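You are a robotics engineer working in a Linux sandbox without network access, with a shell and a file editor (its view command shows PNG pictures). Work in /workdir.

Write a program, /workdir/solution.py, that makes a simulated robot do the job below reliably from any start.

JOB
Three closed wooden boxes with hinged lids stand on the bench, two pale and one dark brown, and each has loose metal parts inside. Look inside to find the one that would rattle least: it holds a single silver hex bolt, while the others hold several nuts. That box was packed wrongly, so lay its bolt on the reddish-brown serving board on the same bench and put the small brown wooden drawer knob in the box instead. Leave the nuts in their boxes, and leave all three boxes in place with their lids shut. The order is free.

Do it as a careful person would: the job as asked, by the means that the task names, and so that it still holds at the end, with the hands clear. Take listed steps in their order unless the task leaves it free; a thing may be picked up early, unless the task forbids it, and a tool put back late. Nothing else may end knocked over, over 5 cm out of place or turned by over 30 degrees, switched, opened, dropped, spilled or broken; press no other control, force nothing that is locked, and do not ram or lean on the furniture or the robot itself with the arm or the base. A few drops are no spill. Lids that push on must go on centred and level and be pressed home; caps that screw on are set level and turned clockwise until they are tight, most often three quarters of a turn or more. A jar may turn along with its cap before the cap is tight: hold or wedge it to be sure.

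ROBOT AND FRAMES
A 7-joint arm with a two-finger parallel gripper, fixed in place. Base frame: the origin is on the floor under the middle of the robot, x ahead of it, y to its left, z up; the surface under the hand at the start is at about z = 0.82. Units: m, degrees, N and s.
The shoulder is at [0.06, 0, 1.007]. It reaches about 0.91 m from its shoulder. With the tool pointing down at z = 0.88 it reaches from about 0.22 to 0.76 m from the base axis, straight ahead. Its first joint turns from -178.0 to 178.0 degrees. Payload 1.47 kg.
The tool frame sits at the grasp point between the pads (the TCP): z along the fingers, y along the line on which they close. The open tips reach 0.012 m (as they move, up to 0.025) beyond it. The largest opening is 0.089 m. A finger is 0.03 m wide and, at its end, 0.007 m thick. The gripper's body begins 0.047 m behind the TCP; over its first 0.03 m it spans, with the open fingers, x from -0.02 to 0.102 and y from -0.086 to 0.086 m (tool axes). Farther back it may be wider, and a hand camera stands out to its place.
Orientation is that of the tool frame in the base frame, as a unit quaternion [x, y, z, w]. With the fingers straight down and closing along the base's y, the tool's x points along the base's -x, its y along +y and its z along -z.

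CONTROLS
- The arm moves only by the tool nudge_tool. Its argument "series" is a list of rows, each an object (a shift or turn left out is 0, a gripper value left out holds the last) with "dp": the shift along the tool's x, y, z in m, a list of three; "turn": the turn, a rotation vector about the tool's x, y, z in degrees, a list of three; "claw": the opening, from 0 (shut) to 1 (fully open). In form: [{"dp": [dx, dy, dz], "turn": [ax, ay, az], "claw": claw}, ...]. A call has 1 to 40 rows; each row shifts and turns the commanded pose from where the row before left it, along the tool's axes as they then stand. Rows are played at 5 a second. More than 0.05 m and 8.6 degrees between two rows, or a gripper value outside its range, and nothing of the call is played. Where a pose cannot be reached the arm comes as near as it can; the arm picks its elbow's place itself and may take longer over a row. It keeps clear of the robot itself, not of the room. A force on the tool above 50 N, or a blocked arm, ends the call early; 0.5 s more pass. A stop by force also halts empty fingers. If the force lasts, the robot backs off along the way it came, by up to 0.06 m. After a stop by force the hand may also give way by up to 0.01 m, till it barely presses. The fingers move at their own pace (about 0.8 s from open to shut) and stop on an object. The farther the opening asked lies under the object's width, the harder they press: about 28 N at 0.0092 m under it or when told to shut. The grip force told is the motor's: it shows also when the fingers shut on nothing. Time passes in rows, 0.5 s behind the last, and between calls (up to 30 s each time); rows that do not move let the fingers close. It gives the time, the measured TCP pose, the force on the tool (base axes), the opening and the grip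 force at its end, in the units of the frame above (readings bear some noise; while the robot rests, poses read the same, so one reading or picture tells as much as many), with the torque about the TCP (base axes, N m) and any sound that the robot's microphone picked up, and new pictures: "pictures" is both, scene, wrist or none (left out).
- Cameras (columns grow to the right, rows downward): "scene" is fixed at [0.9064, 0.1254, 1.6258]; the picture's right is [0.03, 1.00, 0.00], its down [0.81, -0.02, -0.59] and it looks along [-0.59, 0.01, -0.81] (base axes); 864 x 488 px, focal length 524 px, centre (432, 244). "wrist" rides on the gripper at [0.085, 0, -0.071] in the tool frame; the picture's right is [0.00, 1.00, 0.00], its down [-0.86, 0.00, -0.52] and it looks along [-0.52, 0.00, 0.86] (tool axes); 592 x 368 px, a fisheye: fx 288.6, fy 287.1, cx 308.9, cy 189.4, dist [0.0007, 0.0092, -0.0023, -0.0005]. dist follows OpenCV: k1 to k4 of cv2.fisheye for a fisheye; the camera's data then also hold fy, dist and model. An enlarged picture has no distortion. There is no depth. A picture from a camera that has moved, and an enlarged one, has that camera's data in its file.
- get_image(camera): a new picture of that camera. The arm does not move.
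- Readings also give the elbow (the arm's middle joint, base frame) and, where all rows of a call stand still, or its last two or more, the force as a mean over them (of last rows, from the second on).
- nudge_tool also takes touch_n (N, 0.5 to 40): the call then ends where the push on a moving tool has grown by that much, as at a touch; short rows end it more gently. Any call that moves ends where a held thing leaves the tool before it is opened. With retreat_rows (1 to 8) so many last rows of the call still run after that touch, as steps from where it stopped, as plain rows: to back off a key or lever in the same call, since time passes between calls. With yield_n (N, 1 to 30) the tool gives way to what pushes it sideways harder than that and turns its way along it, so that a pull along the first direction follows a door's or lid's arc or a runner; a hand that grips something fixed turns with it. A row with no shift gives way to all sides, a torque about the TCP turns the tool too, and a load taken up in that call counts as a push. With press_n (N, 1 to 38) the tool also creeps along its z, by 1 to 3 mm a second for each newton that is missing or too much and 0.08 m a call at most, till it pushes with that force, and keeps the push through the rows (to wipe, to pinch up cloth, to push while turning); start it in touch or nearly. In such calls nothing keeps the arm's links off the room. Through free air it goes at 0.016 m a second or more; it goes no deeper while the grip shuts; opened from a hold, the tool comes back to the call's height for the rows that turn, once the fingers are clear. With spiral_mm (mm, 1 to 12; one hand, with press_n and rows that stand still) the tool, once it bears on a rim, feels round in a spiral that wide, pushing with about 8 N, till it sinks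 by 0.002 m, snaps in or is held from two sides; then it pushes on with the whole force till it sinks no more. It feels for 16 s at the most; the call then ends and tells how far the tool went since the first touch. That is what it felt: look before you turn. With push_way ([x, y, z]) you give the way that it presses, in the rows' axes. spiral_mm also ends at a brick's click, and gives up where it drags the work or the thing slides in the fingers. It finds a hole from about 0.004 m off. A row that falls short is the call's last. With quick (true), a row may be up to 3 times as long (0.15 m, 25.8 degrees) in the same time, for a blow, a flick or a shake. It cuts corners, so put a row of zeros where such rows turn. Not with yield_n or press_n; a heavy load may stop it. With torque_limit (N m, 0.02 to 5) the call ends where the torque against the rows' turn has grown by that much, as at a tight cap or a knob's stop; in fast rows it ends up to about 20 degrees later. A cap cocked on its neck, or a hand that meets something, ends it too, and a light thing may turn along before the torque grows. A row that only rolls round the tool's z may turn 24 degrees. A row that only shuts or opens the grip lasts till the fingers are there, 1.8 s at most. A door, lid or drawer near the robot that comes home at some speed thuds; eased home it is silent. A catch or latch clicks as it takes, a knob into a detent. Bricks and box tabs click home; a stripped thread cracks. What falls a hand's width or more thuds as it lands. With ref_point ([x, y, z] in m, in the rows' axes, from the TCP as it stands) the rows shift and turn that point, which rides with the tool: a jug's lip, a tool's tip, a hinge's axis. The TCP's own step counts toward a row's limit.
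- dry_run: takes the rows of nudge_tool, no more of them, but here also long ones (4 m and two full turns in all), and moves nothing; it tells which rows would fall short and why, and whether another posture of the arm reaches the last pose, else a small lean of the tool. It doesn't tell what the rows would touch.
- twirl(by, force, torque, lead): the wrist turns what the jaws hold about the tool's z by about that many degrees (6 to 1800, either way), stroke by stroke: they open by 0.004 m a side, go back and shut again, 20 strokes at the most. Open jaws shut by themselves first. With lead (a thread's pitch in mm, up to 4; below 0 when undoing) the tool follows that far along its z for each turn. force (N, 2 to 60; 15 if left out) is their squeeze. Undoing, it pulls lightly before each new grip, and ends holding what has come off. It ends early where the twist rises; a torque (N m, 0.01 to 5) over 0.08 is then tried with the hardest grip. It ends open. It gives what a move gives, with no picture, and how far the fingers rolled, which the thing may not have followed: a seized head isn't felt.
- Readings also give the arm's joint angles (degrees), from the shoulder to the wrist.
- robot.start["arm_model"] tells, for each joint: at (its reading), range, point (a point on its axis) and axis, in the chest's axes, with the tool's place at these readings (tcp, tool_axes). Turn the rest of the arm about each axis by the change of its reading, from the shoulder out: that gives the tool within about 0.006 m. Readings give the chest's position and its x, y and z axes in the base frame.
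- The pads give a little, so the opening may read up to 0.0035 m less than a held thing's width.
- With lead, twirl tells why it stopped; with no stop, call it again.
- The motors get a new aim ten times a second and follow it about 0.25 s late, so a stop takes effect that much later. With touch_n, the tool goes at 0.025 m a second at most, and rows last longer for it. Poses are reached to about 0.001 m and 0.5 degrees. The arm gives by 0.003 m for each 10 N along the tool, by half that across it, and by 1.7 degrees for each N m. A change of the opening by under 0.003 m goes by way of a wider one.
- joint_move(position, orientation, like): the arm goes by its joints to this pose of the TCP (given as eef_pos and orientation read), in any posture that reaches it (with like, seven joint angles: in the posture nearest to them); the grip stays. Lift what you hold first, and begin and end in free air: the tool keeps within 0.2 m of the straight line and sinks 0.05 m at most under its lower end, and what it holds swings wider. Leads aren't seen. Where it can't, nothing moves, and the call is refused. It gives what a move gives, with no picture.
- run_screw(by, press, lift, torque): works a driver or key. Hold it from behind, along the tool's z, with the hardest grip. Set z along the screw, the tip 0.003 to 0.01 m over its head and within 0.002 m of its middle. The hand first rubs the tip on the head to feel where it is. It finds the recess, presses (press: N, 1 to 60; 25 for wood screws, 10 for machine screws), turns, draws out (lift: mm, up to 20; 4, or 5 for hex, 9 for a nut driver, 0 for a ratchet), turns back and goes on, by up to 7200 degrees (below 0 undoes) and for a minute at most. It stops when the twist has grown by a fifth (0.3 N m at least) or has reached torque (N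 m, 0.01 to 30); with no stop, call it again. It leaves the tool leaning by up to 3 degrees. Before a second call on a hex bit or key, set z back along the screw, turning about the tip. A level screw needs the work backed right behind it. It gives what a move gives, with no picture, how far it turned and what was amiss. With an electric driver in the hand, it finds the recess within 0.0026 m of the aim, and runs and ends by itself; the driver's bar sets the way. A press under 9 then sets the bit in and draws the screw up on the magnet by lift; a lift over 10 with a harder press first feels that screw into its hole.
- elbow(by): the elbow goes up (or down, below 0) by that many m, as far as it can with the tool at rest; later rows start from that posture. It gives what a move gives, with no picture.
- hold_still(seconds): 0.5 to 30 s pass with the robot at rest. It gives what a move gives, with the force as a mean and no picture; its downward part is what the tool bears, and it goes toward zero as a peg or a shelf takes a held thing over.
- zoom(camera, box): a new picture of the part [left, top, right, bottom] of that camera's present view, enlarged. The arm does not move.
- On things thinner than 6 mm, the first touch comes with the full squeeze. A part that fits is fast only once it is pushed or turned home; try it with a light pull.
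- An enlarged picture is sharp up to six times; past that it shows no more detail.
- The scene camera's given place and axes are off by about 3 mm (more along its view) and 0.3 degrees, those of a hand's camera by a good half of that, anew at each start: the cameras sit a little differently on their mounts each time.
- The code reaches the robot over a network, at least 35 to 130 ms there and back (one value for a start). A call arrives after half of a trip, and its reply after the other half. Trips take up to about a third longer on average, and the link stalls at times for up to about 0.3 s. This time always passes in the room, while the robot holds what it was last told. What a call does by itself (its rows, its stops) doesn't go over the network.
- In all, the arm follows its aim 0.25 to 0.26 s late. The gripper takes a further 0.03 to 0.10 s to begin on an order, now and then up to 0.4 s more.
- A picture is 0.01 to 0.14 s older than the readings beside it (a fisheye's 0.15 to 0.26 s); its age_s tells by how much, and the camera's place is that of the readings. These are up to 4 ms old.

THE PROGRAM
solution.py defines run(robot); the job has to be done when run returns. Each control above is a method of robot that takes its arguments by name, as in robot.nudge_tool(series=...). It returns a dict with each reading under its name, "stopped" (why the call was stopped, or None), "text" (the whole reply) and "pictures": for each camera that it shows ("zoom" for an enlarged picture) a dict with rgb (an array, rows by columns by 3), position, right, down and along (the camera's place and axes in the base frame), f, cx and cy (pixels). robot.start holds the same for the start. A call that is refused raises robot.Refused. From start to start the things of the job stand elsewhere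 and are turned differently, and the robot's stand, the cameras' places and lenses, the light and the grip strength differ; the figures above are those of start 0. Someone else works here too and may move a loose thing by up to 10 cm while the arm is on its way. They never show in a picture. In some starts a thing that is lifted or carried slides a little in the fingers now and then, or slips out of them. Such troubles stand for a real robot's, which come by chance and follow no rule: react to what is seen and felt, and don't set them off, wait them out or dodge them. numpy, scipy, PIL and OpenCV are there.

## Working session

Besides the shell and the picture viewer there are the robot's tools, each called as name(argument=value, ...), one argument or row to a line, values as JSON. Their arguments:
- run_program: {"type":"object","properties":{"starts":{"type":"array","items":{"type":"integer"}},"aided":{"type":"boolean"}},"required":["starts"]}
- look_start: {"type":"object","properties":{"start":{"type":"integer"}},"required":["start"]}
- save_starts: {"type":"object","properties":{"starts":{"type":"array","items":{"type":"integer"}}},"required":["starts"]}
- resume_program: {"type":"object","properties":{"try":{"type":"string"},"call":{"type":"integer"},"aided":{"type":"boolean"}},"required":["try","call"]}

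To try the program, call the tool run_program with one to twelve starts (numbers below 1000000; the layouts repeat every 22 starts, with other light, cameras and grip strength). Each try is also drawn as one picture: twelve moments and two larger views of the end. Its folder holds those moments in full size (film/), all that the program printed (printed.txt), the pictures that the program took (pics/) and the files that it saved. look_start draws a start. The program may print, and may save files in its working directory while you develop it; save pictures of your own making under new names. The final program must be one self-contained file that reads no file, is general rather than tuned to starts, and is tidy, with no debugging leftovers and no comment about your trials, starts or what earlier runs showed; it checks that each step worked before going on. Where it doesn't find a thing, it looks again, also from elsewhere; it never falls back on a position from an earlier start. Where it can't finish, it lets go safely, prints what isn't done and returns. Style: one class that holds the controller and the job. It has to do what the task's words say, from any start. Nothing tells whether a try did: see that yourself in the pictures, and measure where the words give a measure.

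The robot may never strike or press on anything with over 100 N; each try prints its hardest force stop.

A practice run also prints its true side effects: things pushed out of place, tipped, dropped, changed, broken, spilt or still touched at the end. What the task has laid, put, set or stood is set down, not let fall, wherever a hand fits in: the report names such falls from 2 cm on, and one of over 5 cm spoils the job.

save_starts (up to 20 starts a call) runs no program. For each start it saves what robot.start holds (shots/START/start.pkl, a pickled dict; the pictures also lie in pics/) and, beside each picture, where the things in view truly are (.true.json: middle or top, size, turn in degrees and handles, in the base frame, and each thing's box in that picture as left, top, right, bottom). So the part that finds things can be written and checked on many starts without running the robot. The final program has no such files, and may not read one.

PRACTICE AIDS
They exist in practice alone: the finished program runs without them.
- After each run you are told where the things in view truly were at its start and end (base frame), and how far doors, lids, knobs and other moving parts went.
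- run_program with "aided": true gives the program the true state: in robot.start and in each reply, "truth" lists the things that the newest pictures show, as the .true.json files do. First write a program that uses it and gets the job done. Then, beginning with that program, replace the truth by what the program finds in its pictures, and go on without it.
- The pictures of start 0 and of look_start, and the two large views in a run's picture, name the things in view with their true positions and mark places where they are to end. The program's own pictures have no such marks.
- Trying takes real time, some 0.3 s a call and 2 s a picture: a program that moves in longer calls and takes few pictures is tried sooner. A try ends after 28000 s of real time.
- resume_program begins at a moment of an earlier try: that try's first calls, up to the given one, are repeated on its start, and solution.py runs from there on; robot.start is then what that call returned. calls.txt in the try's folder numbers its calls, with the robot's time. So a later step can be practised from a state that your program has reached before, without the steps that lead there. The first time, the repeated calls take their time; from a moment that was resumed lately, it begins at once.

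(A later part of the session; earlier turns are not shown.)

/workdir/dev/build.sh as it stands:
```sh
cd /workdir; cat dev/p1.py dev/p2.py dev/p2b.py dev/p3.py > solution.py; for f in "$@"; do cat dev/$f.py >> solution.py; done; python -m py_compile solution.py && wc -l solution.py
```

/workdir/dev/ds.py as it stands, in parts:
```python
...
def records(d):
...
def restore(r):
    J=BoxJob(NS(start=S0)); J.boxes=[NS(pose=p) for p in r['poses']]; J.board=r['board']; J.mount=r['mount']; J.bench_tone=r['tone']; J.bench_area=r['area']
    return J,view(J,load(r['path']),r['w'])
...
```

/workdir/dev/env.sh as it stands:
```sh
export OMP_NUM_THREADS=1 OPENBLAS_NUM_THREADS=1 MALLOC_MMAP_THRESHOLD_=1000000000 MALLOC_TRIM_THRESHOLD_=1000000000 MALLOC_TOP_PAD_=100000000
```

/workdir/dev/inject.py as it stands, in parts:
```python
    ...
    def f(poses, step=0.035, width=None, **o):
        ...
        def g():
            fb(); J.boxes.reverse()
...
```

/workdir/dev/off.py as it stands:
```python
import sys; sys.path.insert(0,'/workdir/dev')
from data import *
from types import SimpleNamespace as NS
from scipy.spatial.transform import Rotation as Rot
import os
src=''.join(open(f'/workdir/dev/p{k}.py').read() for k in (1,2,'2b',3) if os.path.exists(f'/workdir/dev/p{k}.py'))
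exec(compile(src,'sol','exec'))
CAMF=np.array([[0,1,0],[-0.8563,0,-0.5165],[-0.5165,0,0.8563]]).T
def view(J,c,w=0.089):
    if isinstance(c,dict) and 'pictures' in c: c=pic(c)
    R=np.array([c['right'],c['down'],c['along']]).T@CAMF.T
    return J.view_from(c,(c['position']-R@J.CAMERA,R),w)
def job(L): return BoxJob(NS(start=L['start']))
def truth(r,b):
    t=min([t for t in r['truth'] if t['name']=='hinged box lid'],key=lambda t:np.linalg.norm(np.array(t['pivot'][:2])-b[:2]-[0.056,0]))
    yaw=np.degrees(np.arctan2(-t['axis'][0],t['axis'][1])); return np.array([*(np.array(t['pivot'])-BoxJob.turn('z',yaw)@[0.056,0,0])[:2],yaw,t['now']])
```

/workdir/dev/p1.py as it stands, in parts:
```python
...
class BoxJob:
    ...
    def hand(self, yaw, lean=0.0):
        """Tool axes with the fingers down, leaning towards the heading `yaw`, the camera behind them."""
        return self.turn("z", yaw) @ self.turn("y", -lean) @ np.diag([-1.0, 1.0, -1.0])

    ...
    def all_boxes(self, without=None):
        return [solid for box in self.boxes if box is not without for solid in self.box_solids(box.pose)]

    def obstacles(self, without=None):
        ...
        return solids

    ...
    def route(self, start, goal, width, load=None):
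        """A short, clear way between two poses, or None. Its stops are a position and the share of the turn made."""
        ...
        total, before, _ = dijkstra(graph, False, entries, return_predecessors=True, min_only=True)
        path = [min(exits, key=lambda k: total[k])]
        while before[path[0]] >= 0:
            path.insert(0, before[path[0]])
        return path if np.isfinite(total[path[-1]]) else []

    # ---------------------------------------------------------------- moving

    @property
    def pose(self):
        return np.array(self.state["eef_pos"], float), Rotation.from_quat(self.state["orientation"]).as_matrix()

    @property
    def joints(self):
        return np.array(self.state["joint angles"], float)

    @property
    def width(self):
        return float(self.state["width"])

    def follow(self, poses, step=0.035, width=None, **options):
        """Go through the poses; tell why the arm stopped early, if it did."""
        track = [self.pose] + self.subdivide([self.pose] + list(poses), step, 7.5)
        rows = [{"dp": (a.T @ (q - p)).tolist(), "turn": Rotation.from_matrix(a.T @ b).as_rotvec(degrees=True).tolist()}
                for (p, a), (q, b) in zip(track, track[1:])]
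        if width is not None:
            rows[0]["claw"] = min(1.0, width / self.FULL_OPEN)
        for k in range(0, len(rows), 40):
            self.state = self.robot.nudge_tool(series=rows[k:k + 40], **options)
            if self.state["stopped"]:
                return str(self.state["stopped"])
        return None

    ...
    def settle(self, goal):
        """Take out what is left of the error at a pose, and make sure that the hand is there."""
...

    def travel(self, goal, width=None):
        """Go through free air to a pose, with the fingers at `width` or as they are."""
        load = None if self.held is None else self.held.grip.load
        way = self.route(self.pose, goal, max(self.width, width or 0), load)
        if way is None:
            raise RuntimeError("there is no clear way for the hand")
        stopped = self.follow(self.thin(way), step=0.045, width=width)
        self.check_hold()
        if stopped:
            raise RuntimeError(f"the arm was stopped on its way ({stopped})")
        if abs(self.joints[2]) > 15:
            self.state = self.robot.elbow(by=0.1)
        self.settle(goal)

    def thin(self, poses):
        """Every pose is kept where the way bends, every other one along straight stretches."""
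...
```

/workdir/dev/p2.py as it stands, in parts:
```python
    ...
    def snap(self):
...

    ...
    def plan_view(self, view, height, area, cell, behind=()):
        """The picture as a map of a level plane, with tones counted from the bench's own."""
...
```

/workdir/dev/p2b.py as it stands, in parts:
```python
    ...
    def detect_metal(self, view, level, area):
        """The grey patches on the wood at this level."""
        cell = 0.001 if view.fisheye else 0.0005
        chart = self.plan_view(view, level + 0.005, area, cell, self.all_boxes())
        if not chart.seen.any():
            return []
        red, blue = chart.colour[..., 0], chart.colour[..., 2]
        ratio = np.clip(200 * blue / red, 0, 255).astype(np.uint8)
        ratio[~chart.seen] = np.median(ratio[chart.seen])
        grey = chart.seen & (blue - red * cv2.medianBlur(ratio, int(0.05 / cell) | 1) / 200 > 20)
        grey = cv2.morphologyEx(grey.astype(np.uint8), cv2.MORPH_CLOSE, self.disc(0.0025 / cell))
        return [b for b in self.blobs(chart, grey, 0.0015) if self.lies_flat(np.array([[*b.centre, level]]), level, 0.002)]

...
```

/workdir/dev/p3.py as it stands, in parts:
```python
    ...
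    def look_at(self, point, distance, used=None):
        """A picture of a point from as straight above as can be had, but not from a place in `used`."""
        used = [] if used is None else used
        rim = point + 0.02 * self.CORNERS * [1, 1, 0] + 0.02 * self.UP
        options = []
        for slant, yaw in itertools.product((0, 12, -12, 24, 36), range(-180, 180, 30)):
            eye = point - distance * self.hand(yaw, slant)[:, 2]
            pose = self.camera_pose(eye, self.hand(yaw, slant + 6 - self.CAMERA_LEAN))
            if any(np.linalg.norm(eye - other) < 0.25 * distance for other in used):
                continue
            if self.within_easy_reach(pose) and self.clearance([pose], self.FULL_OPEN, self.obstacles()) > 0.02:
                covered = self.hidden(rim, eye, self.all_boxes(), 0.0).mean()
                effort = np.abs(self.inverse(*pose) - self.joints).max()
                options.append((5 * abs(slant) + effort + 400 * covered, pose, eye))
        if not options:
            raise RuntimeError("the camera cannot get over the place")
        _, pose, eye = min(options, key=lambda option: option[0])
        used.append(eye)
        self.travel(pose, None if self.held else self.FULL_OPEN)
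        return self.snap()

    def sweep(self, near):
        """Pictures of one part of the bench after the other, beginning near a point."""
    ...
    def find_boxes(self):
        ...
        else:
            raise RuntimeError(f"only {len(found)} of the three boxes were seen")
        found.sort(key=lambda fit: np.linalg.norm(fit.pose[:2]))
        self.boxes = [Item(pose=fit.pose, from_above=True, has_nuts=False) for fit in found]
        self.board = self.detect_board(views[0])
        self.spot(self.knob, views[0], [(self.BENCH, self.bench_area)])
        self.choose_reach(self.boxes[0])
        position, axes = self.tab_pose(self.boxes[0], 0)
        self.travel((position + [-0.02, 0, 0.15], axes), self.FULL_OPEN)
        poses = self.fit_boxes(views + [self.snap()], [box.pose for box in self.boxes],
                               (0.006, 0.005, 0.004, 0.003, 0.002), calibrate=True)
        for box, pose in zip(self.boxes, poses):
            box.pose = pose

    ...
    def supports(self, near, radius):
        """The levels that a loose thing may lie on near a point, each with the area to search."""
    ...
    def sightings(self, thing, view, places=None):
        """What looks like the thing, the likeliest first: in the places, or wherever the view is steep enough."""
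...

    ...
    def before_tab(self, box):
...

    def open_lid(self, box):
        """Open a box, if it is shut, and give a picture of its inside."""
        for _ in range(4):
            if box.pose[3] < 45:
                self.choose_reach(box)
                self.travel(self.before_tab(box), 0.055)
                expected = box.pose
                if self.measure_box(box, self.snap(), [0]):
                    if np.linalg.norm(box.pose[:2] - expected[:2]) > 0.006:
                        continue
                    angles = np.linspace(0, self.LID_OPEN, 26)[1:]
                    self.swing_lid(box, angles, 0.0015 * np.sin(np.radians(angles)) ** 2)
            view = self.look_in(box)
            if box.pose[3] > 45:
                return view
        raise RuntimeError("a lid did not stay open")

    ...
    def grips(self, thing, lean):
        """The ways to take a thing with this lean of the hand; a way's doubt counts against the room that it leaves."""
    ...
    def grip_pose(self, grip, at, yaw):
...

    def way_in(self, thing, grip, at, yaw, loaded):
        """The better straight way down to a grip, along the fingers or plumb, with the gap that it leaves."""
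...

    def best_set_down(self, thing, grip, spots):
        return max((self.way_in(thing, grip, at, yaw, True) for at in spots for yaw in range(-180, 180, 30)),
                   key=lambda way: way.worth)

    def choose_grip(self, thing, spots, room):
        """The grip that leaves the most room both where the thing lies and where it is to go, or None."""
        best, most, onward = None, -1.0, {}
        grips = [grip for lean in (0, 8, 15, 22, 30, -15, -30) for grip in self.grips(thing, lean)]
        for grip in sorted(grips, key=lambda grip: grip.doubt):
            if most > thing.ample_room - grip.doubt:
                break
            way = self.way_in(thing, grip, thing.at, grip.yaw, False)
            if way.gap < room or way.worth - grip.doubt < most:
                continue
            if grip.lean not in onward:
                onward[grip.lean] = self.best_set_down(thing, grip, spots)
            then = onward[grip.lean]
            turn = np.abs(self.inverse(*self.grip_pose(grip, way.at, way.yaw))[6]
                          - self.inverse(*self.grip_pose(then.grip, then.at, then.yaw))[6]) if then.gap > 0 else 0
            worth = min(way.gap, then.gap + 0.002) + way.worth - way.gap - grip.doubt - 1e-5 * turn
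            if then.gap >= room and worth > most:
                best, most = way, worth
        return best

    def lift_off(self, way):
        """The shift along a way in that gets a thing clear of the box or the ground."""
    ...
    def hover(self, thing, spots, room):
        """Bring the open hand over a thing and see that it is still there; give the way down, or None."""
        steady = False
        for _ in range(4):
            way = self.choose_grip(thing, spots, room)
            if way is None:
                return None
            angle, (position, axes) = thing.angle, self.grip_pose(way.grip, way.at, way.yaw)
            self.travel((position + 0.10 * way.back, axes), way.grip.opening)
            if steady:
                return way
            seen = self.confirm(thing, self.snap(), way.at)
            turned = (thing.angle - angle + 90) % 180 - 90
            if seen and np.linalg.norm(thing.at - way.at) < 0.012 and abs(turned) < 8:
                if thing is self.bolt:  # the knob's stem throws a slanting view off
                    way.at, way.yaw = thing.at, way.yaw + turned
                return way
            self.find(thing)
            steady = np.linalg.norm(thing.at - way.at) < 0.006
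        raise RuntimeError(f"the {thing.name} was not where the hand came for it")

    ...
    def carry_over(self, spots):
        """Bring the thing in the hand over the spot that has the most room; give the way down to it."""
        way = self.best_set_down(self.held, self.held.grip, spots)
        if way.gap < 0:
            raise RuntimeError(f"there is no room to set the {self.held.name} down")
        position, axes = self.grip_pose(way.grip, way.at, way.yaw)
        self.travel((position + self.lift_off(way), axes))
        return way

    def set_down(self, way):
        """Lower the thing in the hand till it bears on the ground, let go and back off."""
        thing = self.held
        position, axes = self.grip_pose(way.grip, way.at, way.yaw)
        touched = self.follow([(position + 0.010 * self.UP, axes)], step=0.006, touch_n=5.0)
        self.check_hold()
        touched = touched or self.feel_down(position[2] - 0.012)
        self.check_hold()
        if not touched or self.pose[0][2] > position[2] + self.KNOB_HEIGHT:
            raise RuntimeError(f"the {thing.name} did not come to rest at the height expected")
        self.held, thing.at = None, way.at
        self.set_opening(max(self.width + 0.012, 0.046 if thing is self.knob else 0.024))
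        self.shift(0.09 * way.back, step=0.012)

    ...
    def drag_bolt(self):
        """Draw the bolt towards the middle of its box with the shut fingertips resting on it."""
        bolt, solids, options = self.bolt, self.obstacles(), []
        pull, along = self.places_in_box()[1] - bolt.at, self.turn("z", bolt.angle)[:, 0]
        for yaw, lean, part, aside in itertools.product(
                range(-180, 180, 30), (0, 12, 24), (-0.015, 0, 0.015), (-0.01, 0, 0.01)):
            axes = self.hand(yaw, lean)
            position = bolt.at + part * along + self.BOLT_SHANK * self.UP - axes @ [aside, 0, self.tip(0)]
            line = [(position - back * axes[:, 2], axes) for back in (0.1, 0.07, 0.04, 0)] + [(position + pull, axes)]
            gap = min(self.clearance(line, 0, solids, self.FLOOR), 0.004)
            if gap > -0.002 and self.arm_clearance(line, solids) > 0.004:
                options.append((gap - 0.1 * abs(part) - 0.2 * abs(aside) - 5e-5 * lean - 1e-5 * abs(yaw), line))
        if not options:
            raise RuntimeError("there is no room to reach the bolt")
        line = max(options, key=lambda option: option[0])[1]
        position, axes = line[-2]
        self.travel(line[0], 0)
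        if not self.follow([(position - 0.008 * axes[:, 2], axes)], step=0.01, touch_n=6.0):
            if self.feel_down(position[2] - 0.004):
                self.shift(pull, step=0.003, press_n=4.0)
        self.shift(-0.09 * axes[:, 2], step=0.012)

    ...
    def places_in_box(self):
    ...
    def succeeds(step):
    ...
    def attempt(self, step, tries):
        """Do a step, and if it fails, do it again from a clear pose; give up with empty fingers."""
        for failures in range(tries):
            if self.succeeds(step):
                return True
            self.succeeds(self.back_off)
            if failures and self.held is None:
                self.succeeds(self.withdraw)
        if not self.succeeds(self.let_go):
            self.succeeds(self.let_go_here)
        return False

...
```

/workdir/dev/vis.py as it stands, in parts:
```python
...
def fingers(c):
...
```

View /workdir/view/show.png

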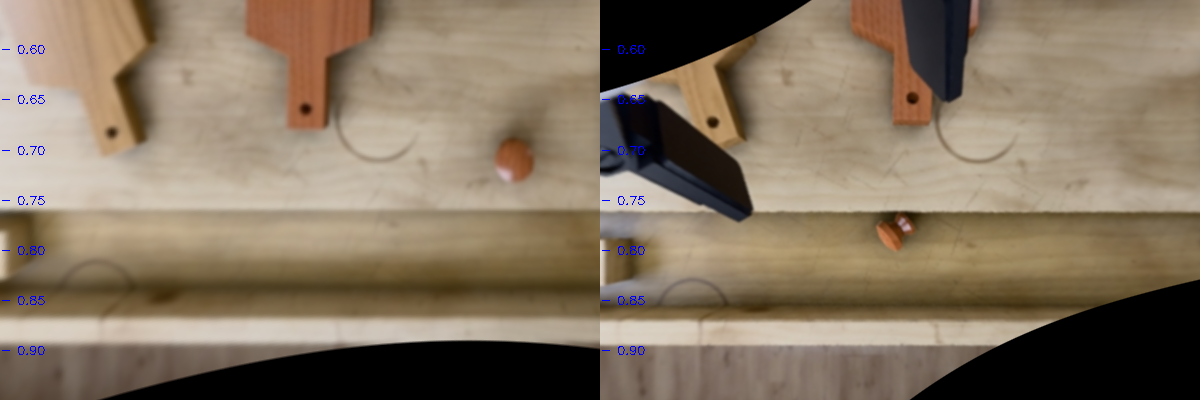

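```bash
cd /workdir && . dev/env.sh && grep "^ *259" runs/023_start13/trace.txt | cut -c1-140; python - <<'E'
import re
s=open('dev/p1.py').read()
old=s[s.index("    def travel(self, goal, width=None):"):s.index("        stopped = self.follow(self.thin(way)")]
s=s.replace(old,'''    def travel(self, *goals, width=None):
        """Go through free air to the first of the poses that has a clear way to it, and tell which that is."""
        load = None if self.held is None else self.held.grip.load
        for index, goal in enumerate(goals):
            way = self.route(self.pose, goal, max(self.width, width or 0), load)
            if way is not None:
                break
        else:
            raise RuntimeError("there is no clear way for the hand")
''')
s=s.replace("            self.state = self.robot.elbow(by=0.1)\n        self.settle(goal)\n","            self.state = self.robot.elbow(by=0.1)\n        self.settle(goal)\n        return index\n")
s=s.replace('''    def follow(self, poses''','''    @property
    def viewing_width(self):
        """Empty fingers are opened wide to be out of the picture."""
        return None if self.held else self.FULL_OPEN

    def follow(self, poses''')
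open('dev/p1.py','w').write(s)

s=open('dev/p3.py').read()
old=s[s.index("        if not options:\n            raise RuntimeError(\"the camera cannot"):s.index("        return self.snap()\n\n    def sweep")]
s=s.replace(old,'''        if not options:
            raise RuntimeError("the camera cannot get over the place")
        _, poses, eyes = zip(*sorted(options, key=lambda option: option[0])[:4])
        used.append(eyes[self.travel(*poses, width=self.viewing_width)])
''')
s=s.replace("None if self.held else self.FULL_OPEN)","width=self.viewing_width)")
for a in ("axes), self.FULL_OPEN)\n        poses","self.before_tab(box), 0.055)","axes), way.grip.opening)","line[0], 0)"):
    assert a in s,a
s=s.replace("axes), self.FULL_OPEN)\n        poses","axes), width=self.FULL_OPEN)\n        poses").replace("self.before_tab(box), 0.055)","self.before_tab(box), width=0.055)").replace("axes), way.grip.opening)","axes), width=way.grip.opening)").replace("line[0], 0)","line[0], width=0)")
old=s[s.index("    def best_set_down"):s.index("    def choose_grip")]
s=s.replace(old,'''    def set_downs(self, thing, grip, spots):
        """The ways to set a thing down from this grip, the best first."""
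        return sorted((self.way_in(thing, grip, at, yaw, True) for at in spots for yaw in range(-180, 180, 30)),
                      key=lambda way: -way.worth)

''')
s=s.replace("self.best_set_down(thing, grip, spots)","self.set_downs(thing, grip, spots)[0]")
old=s[s.index("        way = self.best_set_down(self.held"):s.index("    def set_down(self, way)")]
s=s.replace(old,'''        ways = [way for way in self.set_downs(self.held, self.held.grip, spots)[:8] if way.gap > 0]
        if not ways:
            raise RuntimeError(f"there is no room to set the {self.held.name} down")
        return ways[self.travel(*(self.grip_pose(way.grip, way.at + self.lift_off(way), way.yaw) for way in ways))]

''')
s=s.replace('''            if failures and self.held is None:
                self.succeeds(self.withdraw)
''','''            if failures and self.succeeds(self.let_go):
                self.succeeds(self.withdraw)
''')
s=s.replace('''"""Do a step, and if it fails, do it again from a clear pose; give up with empty fingers."""''','''"""Do a step; if it fails, back off and do it again, then afresh with empty fingers, as also in giving up."""''')
open('dev/p3.py','w').write(s)
s=open('dev/p2b.py').read()
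s=s.replace("chart = self.plan_view(view, level + 0.005, area, cell, self.all_boxes())","chart = self.plan_view(view, level + 0.005, area, cell, self.obstacles(without=self.knob))")
open('dev/p2b.py','w').write(s)
E
grep -n "travel(" dev/p*[123b].py | grep -v _v | cut -c1-170; cat > dev/t30.py <<'E'
import sys; sys.path.insert(0,'/workdir/dev')
from ds import *
import time
for r in [r for r in records('/workdir/runs/023_start13') if 'zoom' in r['path'] and (255<r['t']<262 or 278<r['t']<283)]:
    J,v=restore(r); print(r['path'],[(np.round(f.at,3).tolist(),round(f.score,2)) for f in J.sightings(J.bolt,v,J.supports(np.array([0.4992,0.1092]),0.025))])
r=[r for r in records('/workdir/runs/023_start48') if r['t']<148][-1]; J,v=restore(r)
J.state=dict(J.state); J.state.update({'eef_pos':[0.7787,0.2204,0.8778],'orientation':Rot.from_matrix(J.hand(0,15)).as_quat(),'width':0.04,'joint angles':[16,54,5,55,-10,57,-157]})
J.knob.tip_gap=0.001; J.knob.at=np.array([0.7878,0.2219,0.82]); J.knob.grip=[g for g in J.grips(J.knob,15) if g.yaw==0][0]; J.held=J.knob; J.bolt_box=J.boxes[0]
for w in J.set_downs(J.knob,J.knob.grip,J.places_in_box())[:8]:
    t=time.time(); x=J.route(J.pose,J.grip_pose(w.grip,w.at+J.lift_off(w),w.yaw),0.04,w.grip.load) if w.gap>0 else 0; print(w.yaw,round(w.gap,4),x and len(x),round(time.time()-t,1))
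E
python dev/t30.py
```

```text
 259.1   319 follow {} -> None p=[0.4581, 0.0891, 1.0353] F=[0.1, 0.6, -0.6] w=0.0889/0.1 J=[22, -32, -11, 143, 2, 44, -20]  err=[ 0.3 -0.  
 259.1   320 detect_board {'at': [0.5, 0.1126, 0.836], 'whole': True}
 259.1   321 detect_bolt {'at': [0.4986, 0.1103, 0.836], 'angle': 62.2553, 'score': 1.3333}
 259.1   321 detect_bolt {'at': [0.5356, 0.0536, 0.82], 'angle': -165.2676, 'score': 1.3621}
 259.1   321 spot True {'name': 'bolt', 'at': [0.5356, 0.0536, 0.82], 'angle': -165.2676, 'grip': {'yaw': 360.4721, 'lean': 0, 'width': 0.05
 259.1   321 choose_grip None
 259.1   322 route n=11 top=1.060 [[0.45, 0.11, 1.04], [0.42, 0.21, 1.05]]
dev/p1.py:376:    def travel(self, *goals, width=None):
dev/p3.py:27:        used.append(eyes[self.travel(*poses, width=self.viewing_width)])
dev/p3.py:64:        self.travel((position + [-0.02, 0, 0.15], axes), width=self.FULL_OPEN)
dev/p3.py:161:                self.travel(usual, width=self.viewing_width)
dev/p3.py:217:                self.travel(self.before_tab(box), width=0.055)
dev/p3.py:235:            self.travel(self.before_tab(box), width=0.055)
dev/p3.py:325:            self.travel((position + 0.10 * way.back, axes), width=way.grip.opening)
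dev/p3.py:368:        return ways[self.travel(*(self.grip_pose(way.grip, way.at + self.lift_off(way), way.yaw) for way in ways))]
dev/p3.py:463:        self.travel(line[0], width=0)
dev/p3.py:549:        self.travel((np.array([0.42, 0.22, 1.14]), self.hand(0)), width=self.viewing_width)
/workdir/runs/023_start13/pics/186_zoom.png [([0.499, 0.11, 0.836], 1.34)]
/workdir/runs/023_start13/pics/207_zoom.png [([0.499, 0.111, 0.836], 1.33)]
0 0.0101 None 0.3
0 0.0094 None 0.3
-30 0.0012 28 0.3
-180 -1.0 0 0.0
-150 -1.0 0 0.0
-120 -1.0 0 0.0
-90 -1.0 0 0.0
-60 -1.0 0 0.0
```

```bash
cd /workdir && ls dev && cat dev/build.sh && cat dev/plan.json && wc -l dev/p1.py dev/p2.py dev/p2b.py dev/p3.py
```

```text
__pycache__
base.py
build.sh
cache.pkl
calib.pkl
data.py
ds.pkl
ds.py
env.sh
inject.py
kin.py
m2.py
mont.py
off.py
onboard.pkl
p1.py
p1_v1.py
p1_v2.py
p1_v3.py
p2.py
p2b.py
p2b_v2.py
p2b_v3.py
p3.py
p3_v1.py
p3_v2.py
p3_v3.py
plan.json
play.py
prof.py
show.py
showlog.py
t1.py
t10.py
t11.py
t12.py
t13.py
t14.py
t2.py
t20.py
t21.py
t22.py
t23.py
t24.py
t25.py
t26.py
t27.py
t28.py
t29.py
t3.py
t30.py
t4.py
t5.py
t6.py
t7.py
t8.py
t9.py
tab.py
tail.py
tr.sh
vis.py
cd /workdir; cat dev/p1.py dev/p2.py dev/p2b.py dev/p3.py > solution.py; for f in "$@"; do cat dev/$f.py >> solution.py; done; python -m py_compile solution.py && wc -l solution.py
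{"drop": {"knob": [[0.05,0.85],[0.05,0.85]]}, "seed": 7}
  423 dev/p1.py
  280 dev/p2.py
  103 dev/p2b.py
  587 dev/p3.py
 1393 total
```

```bash
cd /workdir && cat dev/p1.py
```

```text
"""Find the box with the single bolt, lay the bolt on the red board and put the knob in its place."""
import itertools
from types import SimpleNamespace as Item

import cv2
import numpy as np
from scipy import ndimage, sparse
from scipy.sparse.csgraph import dijkstra
from scipy.spatial.transform import Rotation


class BoxJob:
    """Arm control, vision and the job itself. Metres, degrees and newtons, in the base frame."""

    BENCH = 0.82
    FLOOR = BENCH + 0.008
    BOARD_TOP = BENCH + 0.016
    LID_TOP = BENCH + 0.070
    WORK_AREA = ((0.28, 0.92), (-0.30, 0.76))
    UP = np.array([0.0, 0.0, 1.0])
    CORNERS = np.array(list(itertools.product((-1, 1), repeat=3)))

    # A box's pose is (x, y, yaw, lid angle); its own x runs from the tab to the hinge.
    BODY = np.array([0.055, 0.0795, 0.030])
    WALL = 0.009
    HINGE = np.array([0.056, 0.0, 0.060])
    LID = (np.array([-0.056, 0.0, 0.0055]), np.array([0.0547, 0.079, 0.0047]))
    TAB = (np.array([-0.1185, 0.0, 0.005]), np.array([0.008, 0.020, 0.004]))
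    TAB_GRIP = np.array([-0.123, 0.0, 0.0055])
    LID_OPEN = 97.0

    BOLT_LENGTH = 0.050
    BOLT_SHANK = 0.008
    KNOB_WIDTH = 0.037
    KNOB_HEIGHT = 0.034
    KNOB_BRIM = 0.024
    GRAZE = 0.001  # the fingertips' gap to the ground in a grip that is felt for
    SURE = 1.1  # a sighting that scores less is doubtful

    FULL_OPEN = 0.089
    CAMERA = np.array([0.085, 0.0, -0.071])
    CAMERA_LEAN = 31.0
    PAD_CORNER = np.array([-0.009, 0.0, 0.020])

    def __init__(self, robot):
        self.robot = robot
        self.state = robot.start
        model = robot.start["arm_model"]
        self.joint_zero = np.array(model["at"], float)
        self.joint_range = np.array(model["range"], float)
        self.joint_points = np.array(model["point"], float) + robot.start["chest position"]
        axes = np.array(model["axis"], float)
        self.joint_axes = axes / np.linalg.norm(axes, axis=1, keepdims=True)
        self.tool_zero = (np.array(model["tcp"], float) + robot.start["chest position"],
                          Rotation.from_matrix(np.array(model["tool_axes"], float).T).as_matrix())
        self.hand_clouds = {}
        self.mount = np.zeros(6)
        self.bench_tone = np.array([0.14, 0.18])
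        self.bench_area = np.array(self.WORK_AREA)
        self.boxes = []
        self.board = None
        self.bolt = Item(name="bolt", at=None, angle=0.0, dropped=False, detect=self.detect_bolt,
                         grip_height=0.005, tip_gap=self.GRAZE, ample_room=0.006)
        self.knob = Item(name="knob", at=None, angle=0.0, dropped=False, detect=self.detect_knob,
                         grip_height=self.KNOB_BRIM, tip_gap=0.007, ample_room=0.012)
        self.held = None
        self.bolt_box = None
        self.bench_map = None

    # ---------------------------------------------------------------- geometry

    @staticmethod
    def turn(axis, angle):
        c, s = np.cos(np.radians(angle)), np.sin(np.radians(angle))
        if axis == "z":
            return np.array([[c, -s, 0], [s, c, 0], [0, 0, 1.0]])
        return np.array([[c, 0, s], [0, 1.0, 0], [-s, 0, c]])

    def hand(self, yaw, lean=0.0):
        """Tool axes with the fingers down, leaning towards the heading `yaw`, the camera behind them."""
        return self.turn("z", yaw) @ self.turn("y", -lean) @ np.diag([-1.0, 1.0, -1.0])

    def heading(self, point):
        x, y = np.asarray(point)[:2] - self.joint_points[0, :2]
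        return float(np.degrees(np.arctan2(y, x)))

    @staticmethod
    def tip(width):
        """How far the fingertips reach beyond the TCP at this opening."""
        return 0.055 * np.sqrt(1 - (width / 0.11 - 0.148) ** 2) - 0.030

    def box_parts(self, pose):
        """Body, lid and tab as cuboids (centre, axes, half sizes)."""
        axes = self.turn("z", pose[2])
        foot = np.array([pose[0], pose[1], self.BENCH])
        hinge, swung = foot + axes @ self.HINGE, axes @ self.turn("y", pose[3])
        return [(foot + self.BODY[2] * self.UP, axes, self.BODY)] + [
            (hinge + swung @ centre, swung, half) for centre, half in (self.LID, self.TAB)]

    def box_solids(self, pose):
        """The cuboids that a hand can meet: an open box is hollow."""
        parts = self.box_parts(pose)
        if pose[3] < 45:
            return parts
        centre, axes, half = parts[0]
        walls = []
        for axis, side in ((0, -1), (0, 1), (1, -1), (1, 1), (2, -1)):
            size = half.copy()
            size[axis] = (self.WALL if axis < 2 else self.FLOOR - self.BENCH) / 2
            walls.append((centre + side * (half[axis] - size[axis]) * axes[:, axis], axes, size))
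        return walls + parts[1:]

    def all_boxes(self, without=None):
        return [solid for box in self.boxes if box is not without for solid in self.box_solids(box.pose)]

    def obstacles(self, without=None):
        solids = self.all_boxes(without) + ([] if self.board is None else self.board.solids)
        if self.knob.at is not None and self.knob is not without and self.knob is not self.held:
            half = np.array([self.KNOB_WIDTH, self.KNOB_WIDTH, self.KNOB_HEIGHT]) / 2
            solids.append((self.knob.at + half[2] * self.UP, np.eye(3), half))
        return solids

    def lies_flat(self, points, level, margin):
        """Which points are over bench, board, lid or box floor at this level, with a margin to its edges."""
        flat = ((points[..., :2] > self.bench_area[:, 0] - 0.02)
                & (points[..., :2] < self.bench_area[:, 1] + 0.02)).all(-1) | (level > self.BENCH)
        for grow in (-margin, margin):
            height = np.full(flat.shape, self.BENCH)
            for centre, axes, half in self.obstacles(without=self.knob):
                if axes[2, 2] > 0.99:
                    over = (np.abs((points - centre)[..., :2] @ axes[:2, :2]) < half[:2] + grow).all(-1)
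                    height[over] = np.maximum(height[over], centre[2] + half[2])
            flat &= np.abs(height - level) < 0.003
        return flat

    @staticmethod
    def distance(points, solids):
        """Distance of each point to the nearest cuboid, negative inside."""
        nearest = np.full(points.shape[:-1], 1.0)
        for centre, axes, half in solids:
            out = np.abs((points - centre) @ axes) - half
            gap = np.linalg.norm(np.maximum(out, 0), axis=-1) + np.minimum(out.max(-1), 0)
            nearest = np.minimum(nearest, gap)
        return nearest

    def hand_parts(self, width):
        """Points on the fingers' parts, then on the rest of the hand, in tool axes."""
        key = round(width, 3)
        if key not in self.hand_clouds:
            y, z = key / 2, self.tip(key)
            finger = [(0.016, y, y + 0.007, z - 0.008, z), (0.016, y, y + 0.014, z - 0.040, z - 0.007),
                      (0.015, y, y + 0.022, z - 0.056, z - 0.033), (0.015, y - 0.008, y + 0.036, z - 0.068, z - 0.056),
                      (0.010, y - 0.008, 0.056 + 0.74 * y, z - 0.095, z - 0.060 - 0.2 * y)]
            blocks = [((-x, x), (s * y0, s * y1), (z0, z1)) for x, y0, y1, z0, z1 in finger for s in (-1, 1)]
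            blocks += [((-0.026, 0.029), (-0.052, 0.052), (-0.080, -0.042)),
                       ((-0.033, 0.034), (-0.052, 0.052), (-0.120, -0.080)),
                       ((-0.039, 0.039), (-0.048, 0.048), (-0.210, -0.120)),
                       ((-0.012, 0.012), (-0.075, 0.075), (-0.175, -0.148)),
                       ((-0.058, -0.030), (-0.020, 0.020), (-0.118, -0.078)),
                       ((0.035, 0.085), (-0.010, 0.010), (-0.125, -0.092)),
                       ((0.075, 0.108), (-0.016, 0.016), (-0.098, -0.062))]
            clouds = []
            for block in blocks:
                ticks = [np.linspace(a, b, 2 + int(abs(b - a) / 0.011)) for a, b in block]
                grid = np.stack(np.meshgrid(*ticks, indexing="ij"), -1)
                skin = np.ones(grid.shape[:3], bool)
                skin[1:-1, 1:-1, 1:-1] = False
                clouds.append(grid[skin])
            self.hand_clouds[key] = clouds
        return self.hand_clouds[key]

    def clearance(self, poses, width, solids, ground=None, load=None):
        """Least gap, up to 25 mm, between the hand with its load and the solids and the bench.

        With `ground`, the fingers are meant to come down to that level, and nothing under it counts for them.
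        """
        clouds = self.hand_parts(width)
        fingers = np.vstack(clouds[:4] + ([] if load is None else [load]))
        rest = np.vstack(clouds[4:])
        higher = solids if ground is None else [
            s for s in solids if s[0][2] + np.abs(s[1][2]) @ s[2] > ground + 0.003]
        least = 0.025
        for cloud, near, level in ((fingers, higher, self.BENCH if ground is None else 0), (rest, solids, self.BENCH)):
            points = np.concatenate([p + cloud @ axes.T for p, axes in poses]).T.copy()
            low, high = points.min(1), points.max(1)
            least = min(least, low[2] - level)
            for solid in near:
                reach = np.abs(solid[1]) @ solid[2] + max(least, 0)
                if (solid[0] + reach > low).all() and (solid[0] - reach < high).all():
                    close = points[:, (np.abs(points - solid[0][:, None]) < reach[:, None]).all(0)]
                    least = self.distance(close.T, [solid]).min(initial=least)
        return least

    # ---------------------------------------------------------------- kinematics

    def forward(self, joints):
        """Tool pose, and each joint's point and axis."""
        steps = Rotation.from_rotvec(self.joint_axes * np.radians(joints - self.joint_zero)[:, None]).as_matrix()
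        rot, shift, points, axes = np.eye(3), np.zeros(3), [], []
        for point, axis, step in zip(self.joint_points, self.joint_axes, steps):
            points.append(rot @ point + shift)
            axes.append(rot @ axis)
            shift = shift + rot @ (point - step @ point)
            rot = rot @ step
        return rot @ self.tool_zero[0] + shift, rot @ self.tool_zero[1], np.array(points), np.array(axes)

    def inverse(self, position, axes, seed=None):
        """Joint angles with the elbow on top and room to every limit, or None."""
        if seed is None:
            heading = self.heading(position)
            yaw = np.degrees(np.arctan2(-axes[0, 1], axes[1, 1]))
            seed = [heading, 15, 0, 95, 0, 65, (heading - yaw) % 360 - 180]
        joints, free = np.array(seed, float), [0, 1, 3, 4, 5, 6]
        for _ in range(30):
            p, rot, points, spins = self.forward(joints)
            error = np.r_[position - p, 0.3 * Rotation.from_matrix(axes @ rot.T).as_rotvec()]
            if np.linalg.norm(error) < 3e-4:
                joints[6] = (joints[6] + 180) % 360 - 180
                inside = (joints > self.joint_range[:, 0] + 10) & (joints < self.joint_range[:, 1] - 10)
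                return joints if inside.all() and 38 < joints[3] < 162 and joints[5] > 12 else None
            jac = np.hstack([np.cross(spins, p - points), 0.3 * spins])[free].T
            step = np.degrees(jac.T @ np.linalg.solve(jac @ jac.T + 1e-5 * np.eye(6), error))
            joints[free] += step * min(1.0, 20 / np.abs(step).max())
        return None

    def arm_clearance(self, poses, solids):
        """Least gap between wrist and forearm and the solids along these poses; negative if out of reach."""
        joints, balls = None, []
        for position, axes in poses:
            before, joints = joints, self.inverse(position, axes, joints)
            if joints is None or (before is not None and np.abs(joints - before).max() > 60):
                return -1.0
            _, _, points, spins = self.forward(joints)
            balls += [position - 0.23 * axes[:, 2], points[5] + 0.04 * spins[5], points[5] - 0.04 * spins[5]]
            balls += list(np.linspace(points[5], points[3], 10))
        return self.distance(np.array(balls), solids).min() - 0.05

    @staticmethod
    def subdivide(poses, step, angle):
        """The poses after the first, with enough of them in between."""
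        out = []
        for (p0, axes0), (p1, axes1) in zip(poses, poses[1:]):
            spin = Rotation.from_matrix(axes0.T @ axes1).as_rotvec()
            count = max(1, int(np.ceil(max(np.linalg.norm(p1 - p0) / step, np.degrees(np.linalg.norm(spin)) / angle))))
            out += [(p0 + (p1 - p0) * k / count, axes0 @ Rotation.from_rotvec(spin * k / count).as_matrix())
                    for k in range(1, count + 1)]
        return out

    def route(self, start, goal, width, load=None):
        """A short, clear way between two poses, or None. Its stops are a position and the share of the turn made."""
        ends = [self.inverse(*start), self.inverse(*goal)]
        if ends[1] is None:
            return None
        if ends[0] is None:
            ends[0] = self.joints
        solids, turned = self.obstacles(), np.abs(ends[1] - ends[0])[4:].max()
        attitudes = [start[1], *(self.forward(joints)[1] for joints in np.linspace(*ends, 41)[1:-1]), goal[1]]
        first, last = np.array([*start[0], 0]), np.array([*goal[0], 1])
        tight = [(pose[0], self.clearance([pose], width, solids, load=load) - 0.002) for pose in (start, goal)]

        def leg(a, b, need=0.018):
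            count = int(max(np.linalg.norm(b[:3] - a[:3]) / 0.02, abs(b[3] - a[3]) * turned / 12)) + 1
            poses = [(stop[:3], attitudes[round(40 * stop[3])]) for stop in np.linspace(a, b, count + 1)[1:]]
            for part in (poses[k:k + 2] for k in range(0, count, 2)):
                allowed = [gap + 0.1 * max(np.linalg.norm(p - end) - 0.04, 0) for end, gap in tight for p, _ in part]
                if self.clearance(part, width, solids, load=load) < min(need, *allowed):
                    return None
            return poses if self.arm_clearance(poses, solids) > 0.008 else None

        direct = leg(first, last)
        if direct is not None:
            return direct
        cloud = np.vstack(self.hand_parts(width) + ([] if load is None else [load]))
        stops, cost = self.lattice(np.linspace(*ends, 2 + int(turned / 25)), attitudes, cloud, solids, load is not None)
        doors = []
        for end in (first, last):
            far = np.linalg.norm((stops - end) * [1, 1, 1, 9], axis=-1) + 9 * np.isinf(cost)
            doors.append([k for k in np.argsort(far, axis=None)[:14] if far.flat[k] < 0.2 and (
                leg(first, stops.reshape(-1, 4)[k]) if end is first else leg(stops.reshape(-1, 4)[k], last))])
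        path = [first, *stops.reshape(-1, 4)[self.cheapest_path(cost, *doors)], last]
        way, here = [], 0
        while here < len(path) - 1:
            for there in range(len(path) - 1, here, -1):
                poses = leg(path[here], path[there], 0.018 if there > here + 1 else 0.006)
                if poses is not None:
                    break
            else:
                return None
            way, here = way + poses, there
        return way

    def lattice(self, postures, attitudes, cloud, solids, loaded):
        """Stops 3 cm apart at each stage of a turn, and what each costs: a load is to stay low and over the bench."""
        corner, margin, cell = np.array([0.30, -0.12, 0.885]), 27, 0.01
        shape = np.array([18, 26, 11])
        filled = np.zeros(3 * shape + 2 * margin, bool)
        grid = corner + cell * (np.moveaxis(np.indices(filled.shape, np.int16), 0, -1) - margin)
        filled[grid[..., 2] < self.BENCH + 0.02] = True
        for solid in solids:
            reach = np.abs(solid[1]) @ solid[2] + 0.03
            window = tuple(slice(*np.maximum(np.round((np.array([c - r, c + r]) - o) / cell).astype(int) + margin, 0))
                           for c, r, o in zip(solid[0], reach, corner))
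            filled[window] |= self.distance(grid[window], [solid]) < 0.021
        places = grid[margin:-margin:3, margin:-margin:3, margin:-margin:3]
        price = 1 + loaded * (15 * (places[..., 2] - 0.87) + 5 * (places[..., 0] < self.bench_area[0, 0] + 0.07))
        stops, costs = [], []
        for share, joints in zip(np.linspace(0, 1, len(postures)), postures):
            axes = attitudes[round(40 * share)]
            wrist = places - 0.27 * axes[:, 2] - self.joint_points[1]
            roll = joints[6] + np.degrees(np.arctan2(wrist[..., 1], wrist[..., 0])) - joints[0]
            blocked = (np.abs(np.linalg.norm(wrist, axis=-1) - 0.48) > 0.22) | (np.abs(roll) > 164)
            for x, y, z in np.unique(np.round(cloud @ axes.T / cell).astype(int), axis=0) + margin:
                blocked |= filled[x:x + 3 * shape[0]:3, y:y + 3 * shape[1]:3, z:z + 3 * shape[2]:3]
            stops.append(np.concatenate([places, np.full((*shape, 1), share)], -1))
            costs.append(np.where(blocked, np.inf, price))
        return np.array(stops), np.array(costs)

    @staticmethod
    def cheapest_path(cost, entries, exits):
        """Flat indices of the cheapest chain of neighbouring cells from an entry to an exit; empty if there is none."""
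        if not entries or not exits:
            return []
        index, flat = np.arange(cost.size).reshape(cost.shape), cost.ravel()
        a, b = (np.concatenate([np.delete(index, end, axis).ravel() for axis in range(cost.ndim)]) for end in (0, -1))
        free = np.isfinite(flat[a] + flat[b])
        graph = sparse.csr_matrix(((flat[a] + flat[b])[free], (a[free], b[free])), shape=(cost.size,) * 2)
        total, before, _ = dijkstra(graph, False, entries, return_predecessors=True, min_only=True)
        path = [min(exits, key=lambda k: total[k])]
        while before[path[0]] >= 0:
            path.insert(0, before[path[0]])
        return path if np.isfinite(total[path[-1]]) else []

    # ---------------------------------------------------------------- moving

    @property
    def pose(self):
        return np.array(self.state["eef_pos"], float), Rotation.from_quat(self.state["orientation"]).as_matrix()

    @property
    def joints(self):
        return np.array(self.state["joint angles"], float)

    @property
    def width(self):
        return float(self.state["width"])

    @property
    def viewing_width(self):
        """Empty fingers are opened wide to be out of the picture."""
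        return None if self.held else self.FULL_OPEN

    def follow(self, poses, step=0.035, width=None, **options):
        """Go through the poses; tell why the arm stopped early, if it did."""
        track = [self.pose] + self.subdivide([self.pose] + list(poses), step, 7.5)
        rows = [{"dp": (a.T @ (q - p)).tolist(), "turn": Rotation.from_matrix(a.T @ b).as_rotvec(degrees=True).tolist()}
                for (p, a), (q, b) in zip(track, track[1:])]
        if width is not None:
            rows[0]["claw"] = min(1.0, width / self.FULL_OPEN)
        for k in range(0, len(rows), 40):
            self.state = self.robot.nudge_tool(series=rows[k:k + 40], **options)
            if self.state["stopped"]:
                return str(self.state["stopped"])
        return None

    def set_opening(self, width):
        self.state = self.robot.nudge_tool(series=[{"claw": float(np.clip(width / self.FULL_OPEN, 0, 1))}] * 2)

    def settle(self, goal):
        """Take out what is left of the error at a pose, and make sure that the hand is there."""
        for _ in range(2):
            if np.linalg.norm(self.pose[0] - goal[0]) > 0.0018:
                self.follow([goal], step=0.01)
        if np.linalg.norm(self.pose[0] - goal[0]) > 0.008:
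            raise RuntimeError("the hand did not get where it was sent")

    def travel(self, *goals, width=None):
        """Go through free air to the first of the poses that has a clear way to it, and tell which that is."""
        load = None if self.held is None else self.held.grip.load
        for index, goal in enumerate(goals):
            way = self.route(self.pose, goal, max(self.width, width or 0), load)
            if way is not None:
                break
        else:
            raise RuntimeError("there is no clear way for the hand")
        stopped = self.follow(self.thin(way), step=0.045, width=width)
        self.check_hold()
        if stopped:
            raise RuntimeError(f"the arm was stopped on its way ({stopped})")
        if abs(self.joints[2]) > 15:
            self.state = self.robot.elbow(by=0.1)
        self.settle(goal)
        return index

    def thin(self, poses):
        """Every pose is kept where the way bends, every other one along straight stretches."""
        kept, skipped = [poses[0]], False
        for here, after in zip(poses[1:], poses[2:]):
            straight = np.linalg.norm(here[0] - (kept[-1][0] + after[0]) / 2) < 0.002
            skipped = straight and not skipped
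            if not skipped:
                kept.append(here)
        return kept + poses[-1:]

    def feel_down(self, lowest):
        """Sink slowly till the hand bears on something; tell whether it did."""
        position, axes = self.pose
        goal = np.array([position[0], position[1], lowest])
        return self.follow([(goal, axes)], step=0.0012, touch_n=3.0) is not None

    def shift(self, offset, step=0.02, **options):
        position, axes = self.pose
        return self.follow([(position + offset, axes)], step=step, **options)

    def check_hold(self):
        """Notice when the thing in the hand is gone. It may then lie any way up, so the next grip goes all the way down."""
        thing = self.held
        if thing is not None and abs(self.width - thing.grip.width) > 0.005:
            self.set_opening(0)
            if self.width < 0.003:
                self.held, thing.dropped, thing.tip_gap = None, True, self.GRAZE
                thing.at = np.array([*self.pose[0][:2], self.BENCH])
                raise RuntimeError(f"the {thing.name} slipped out of the fingers")
```

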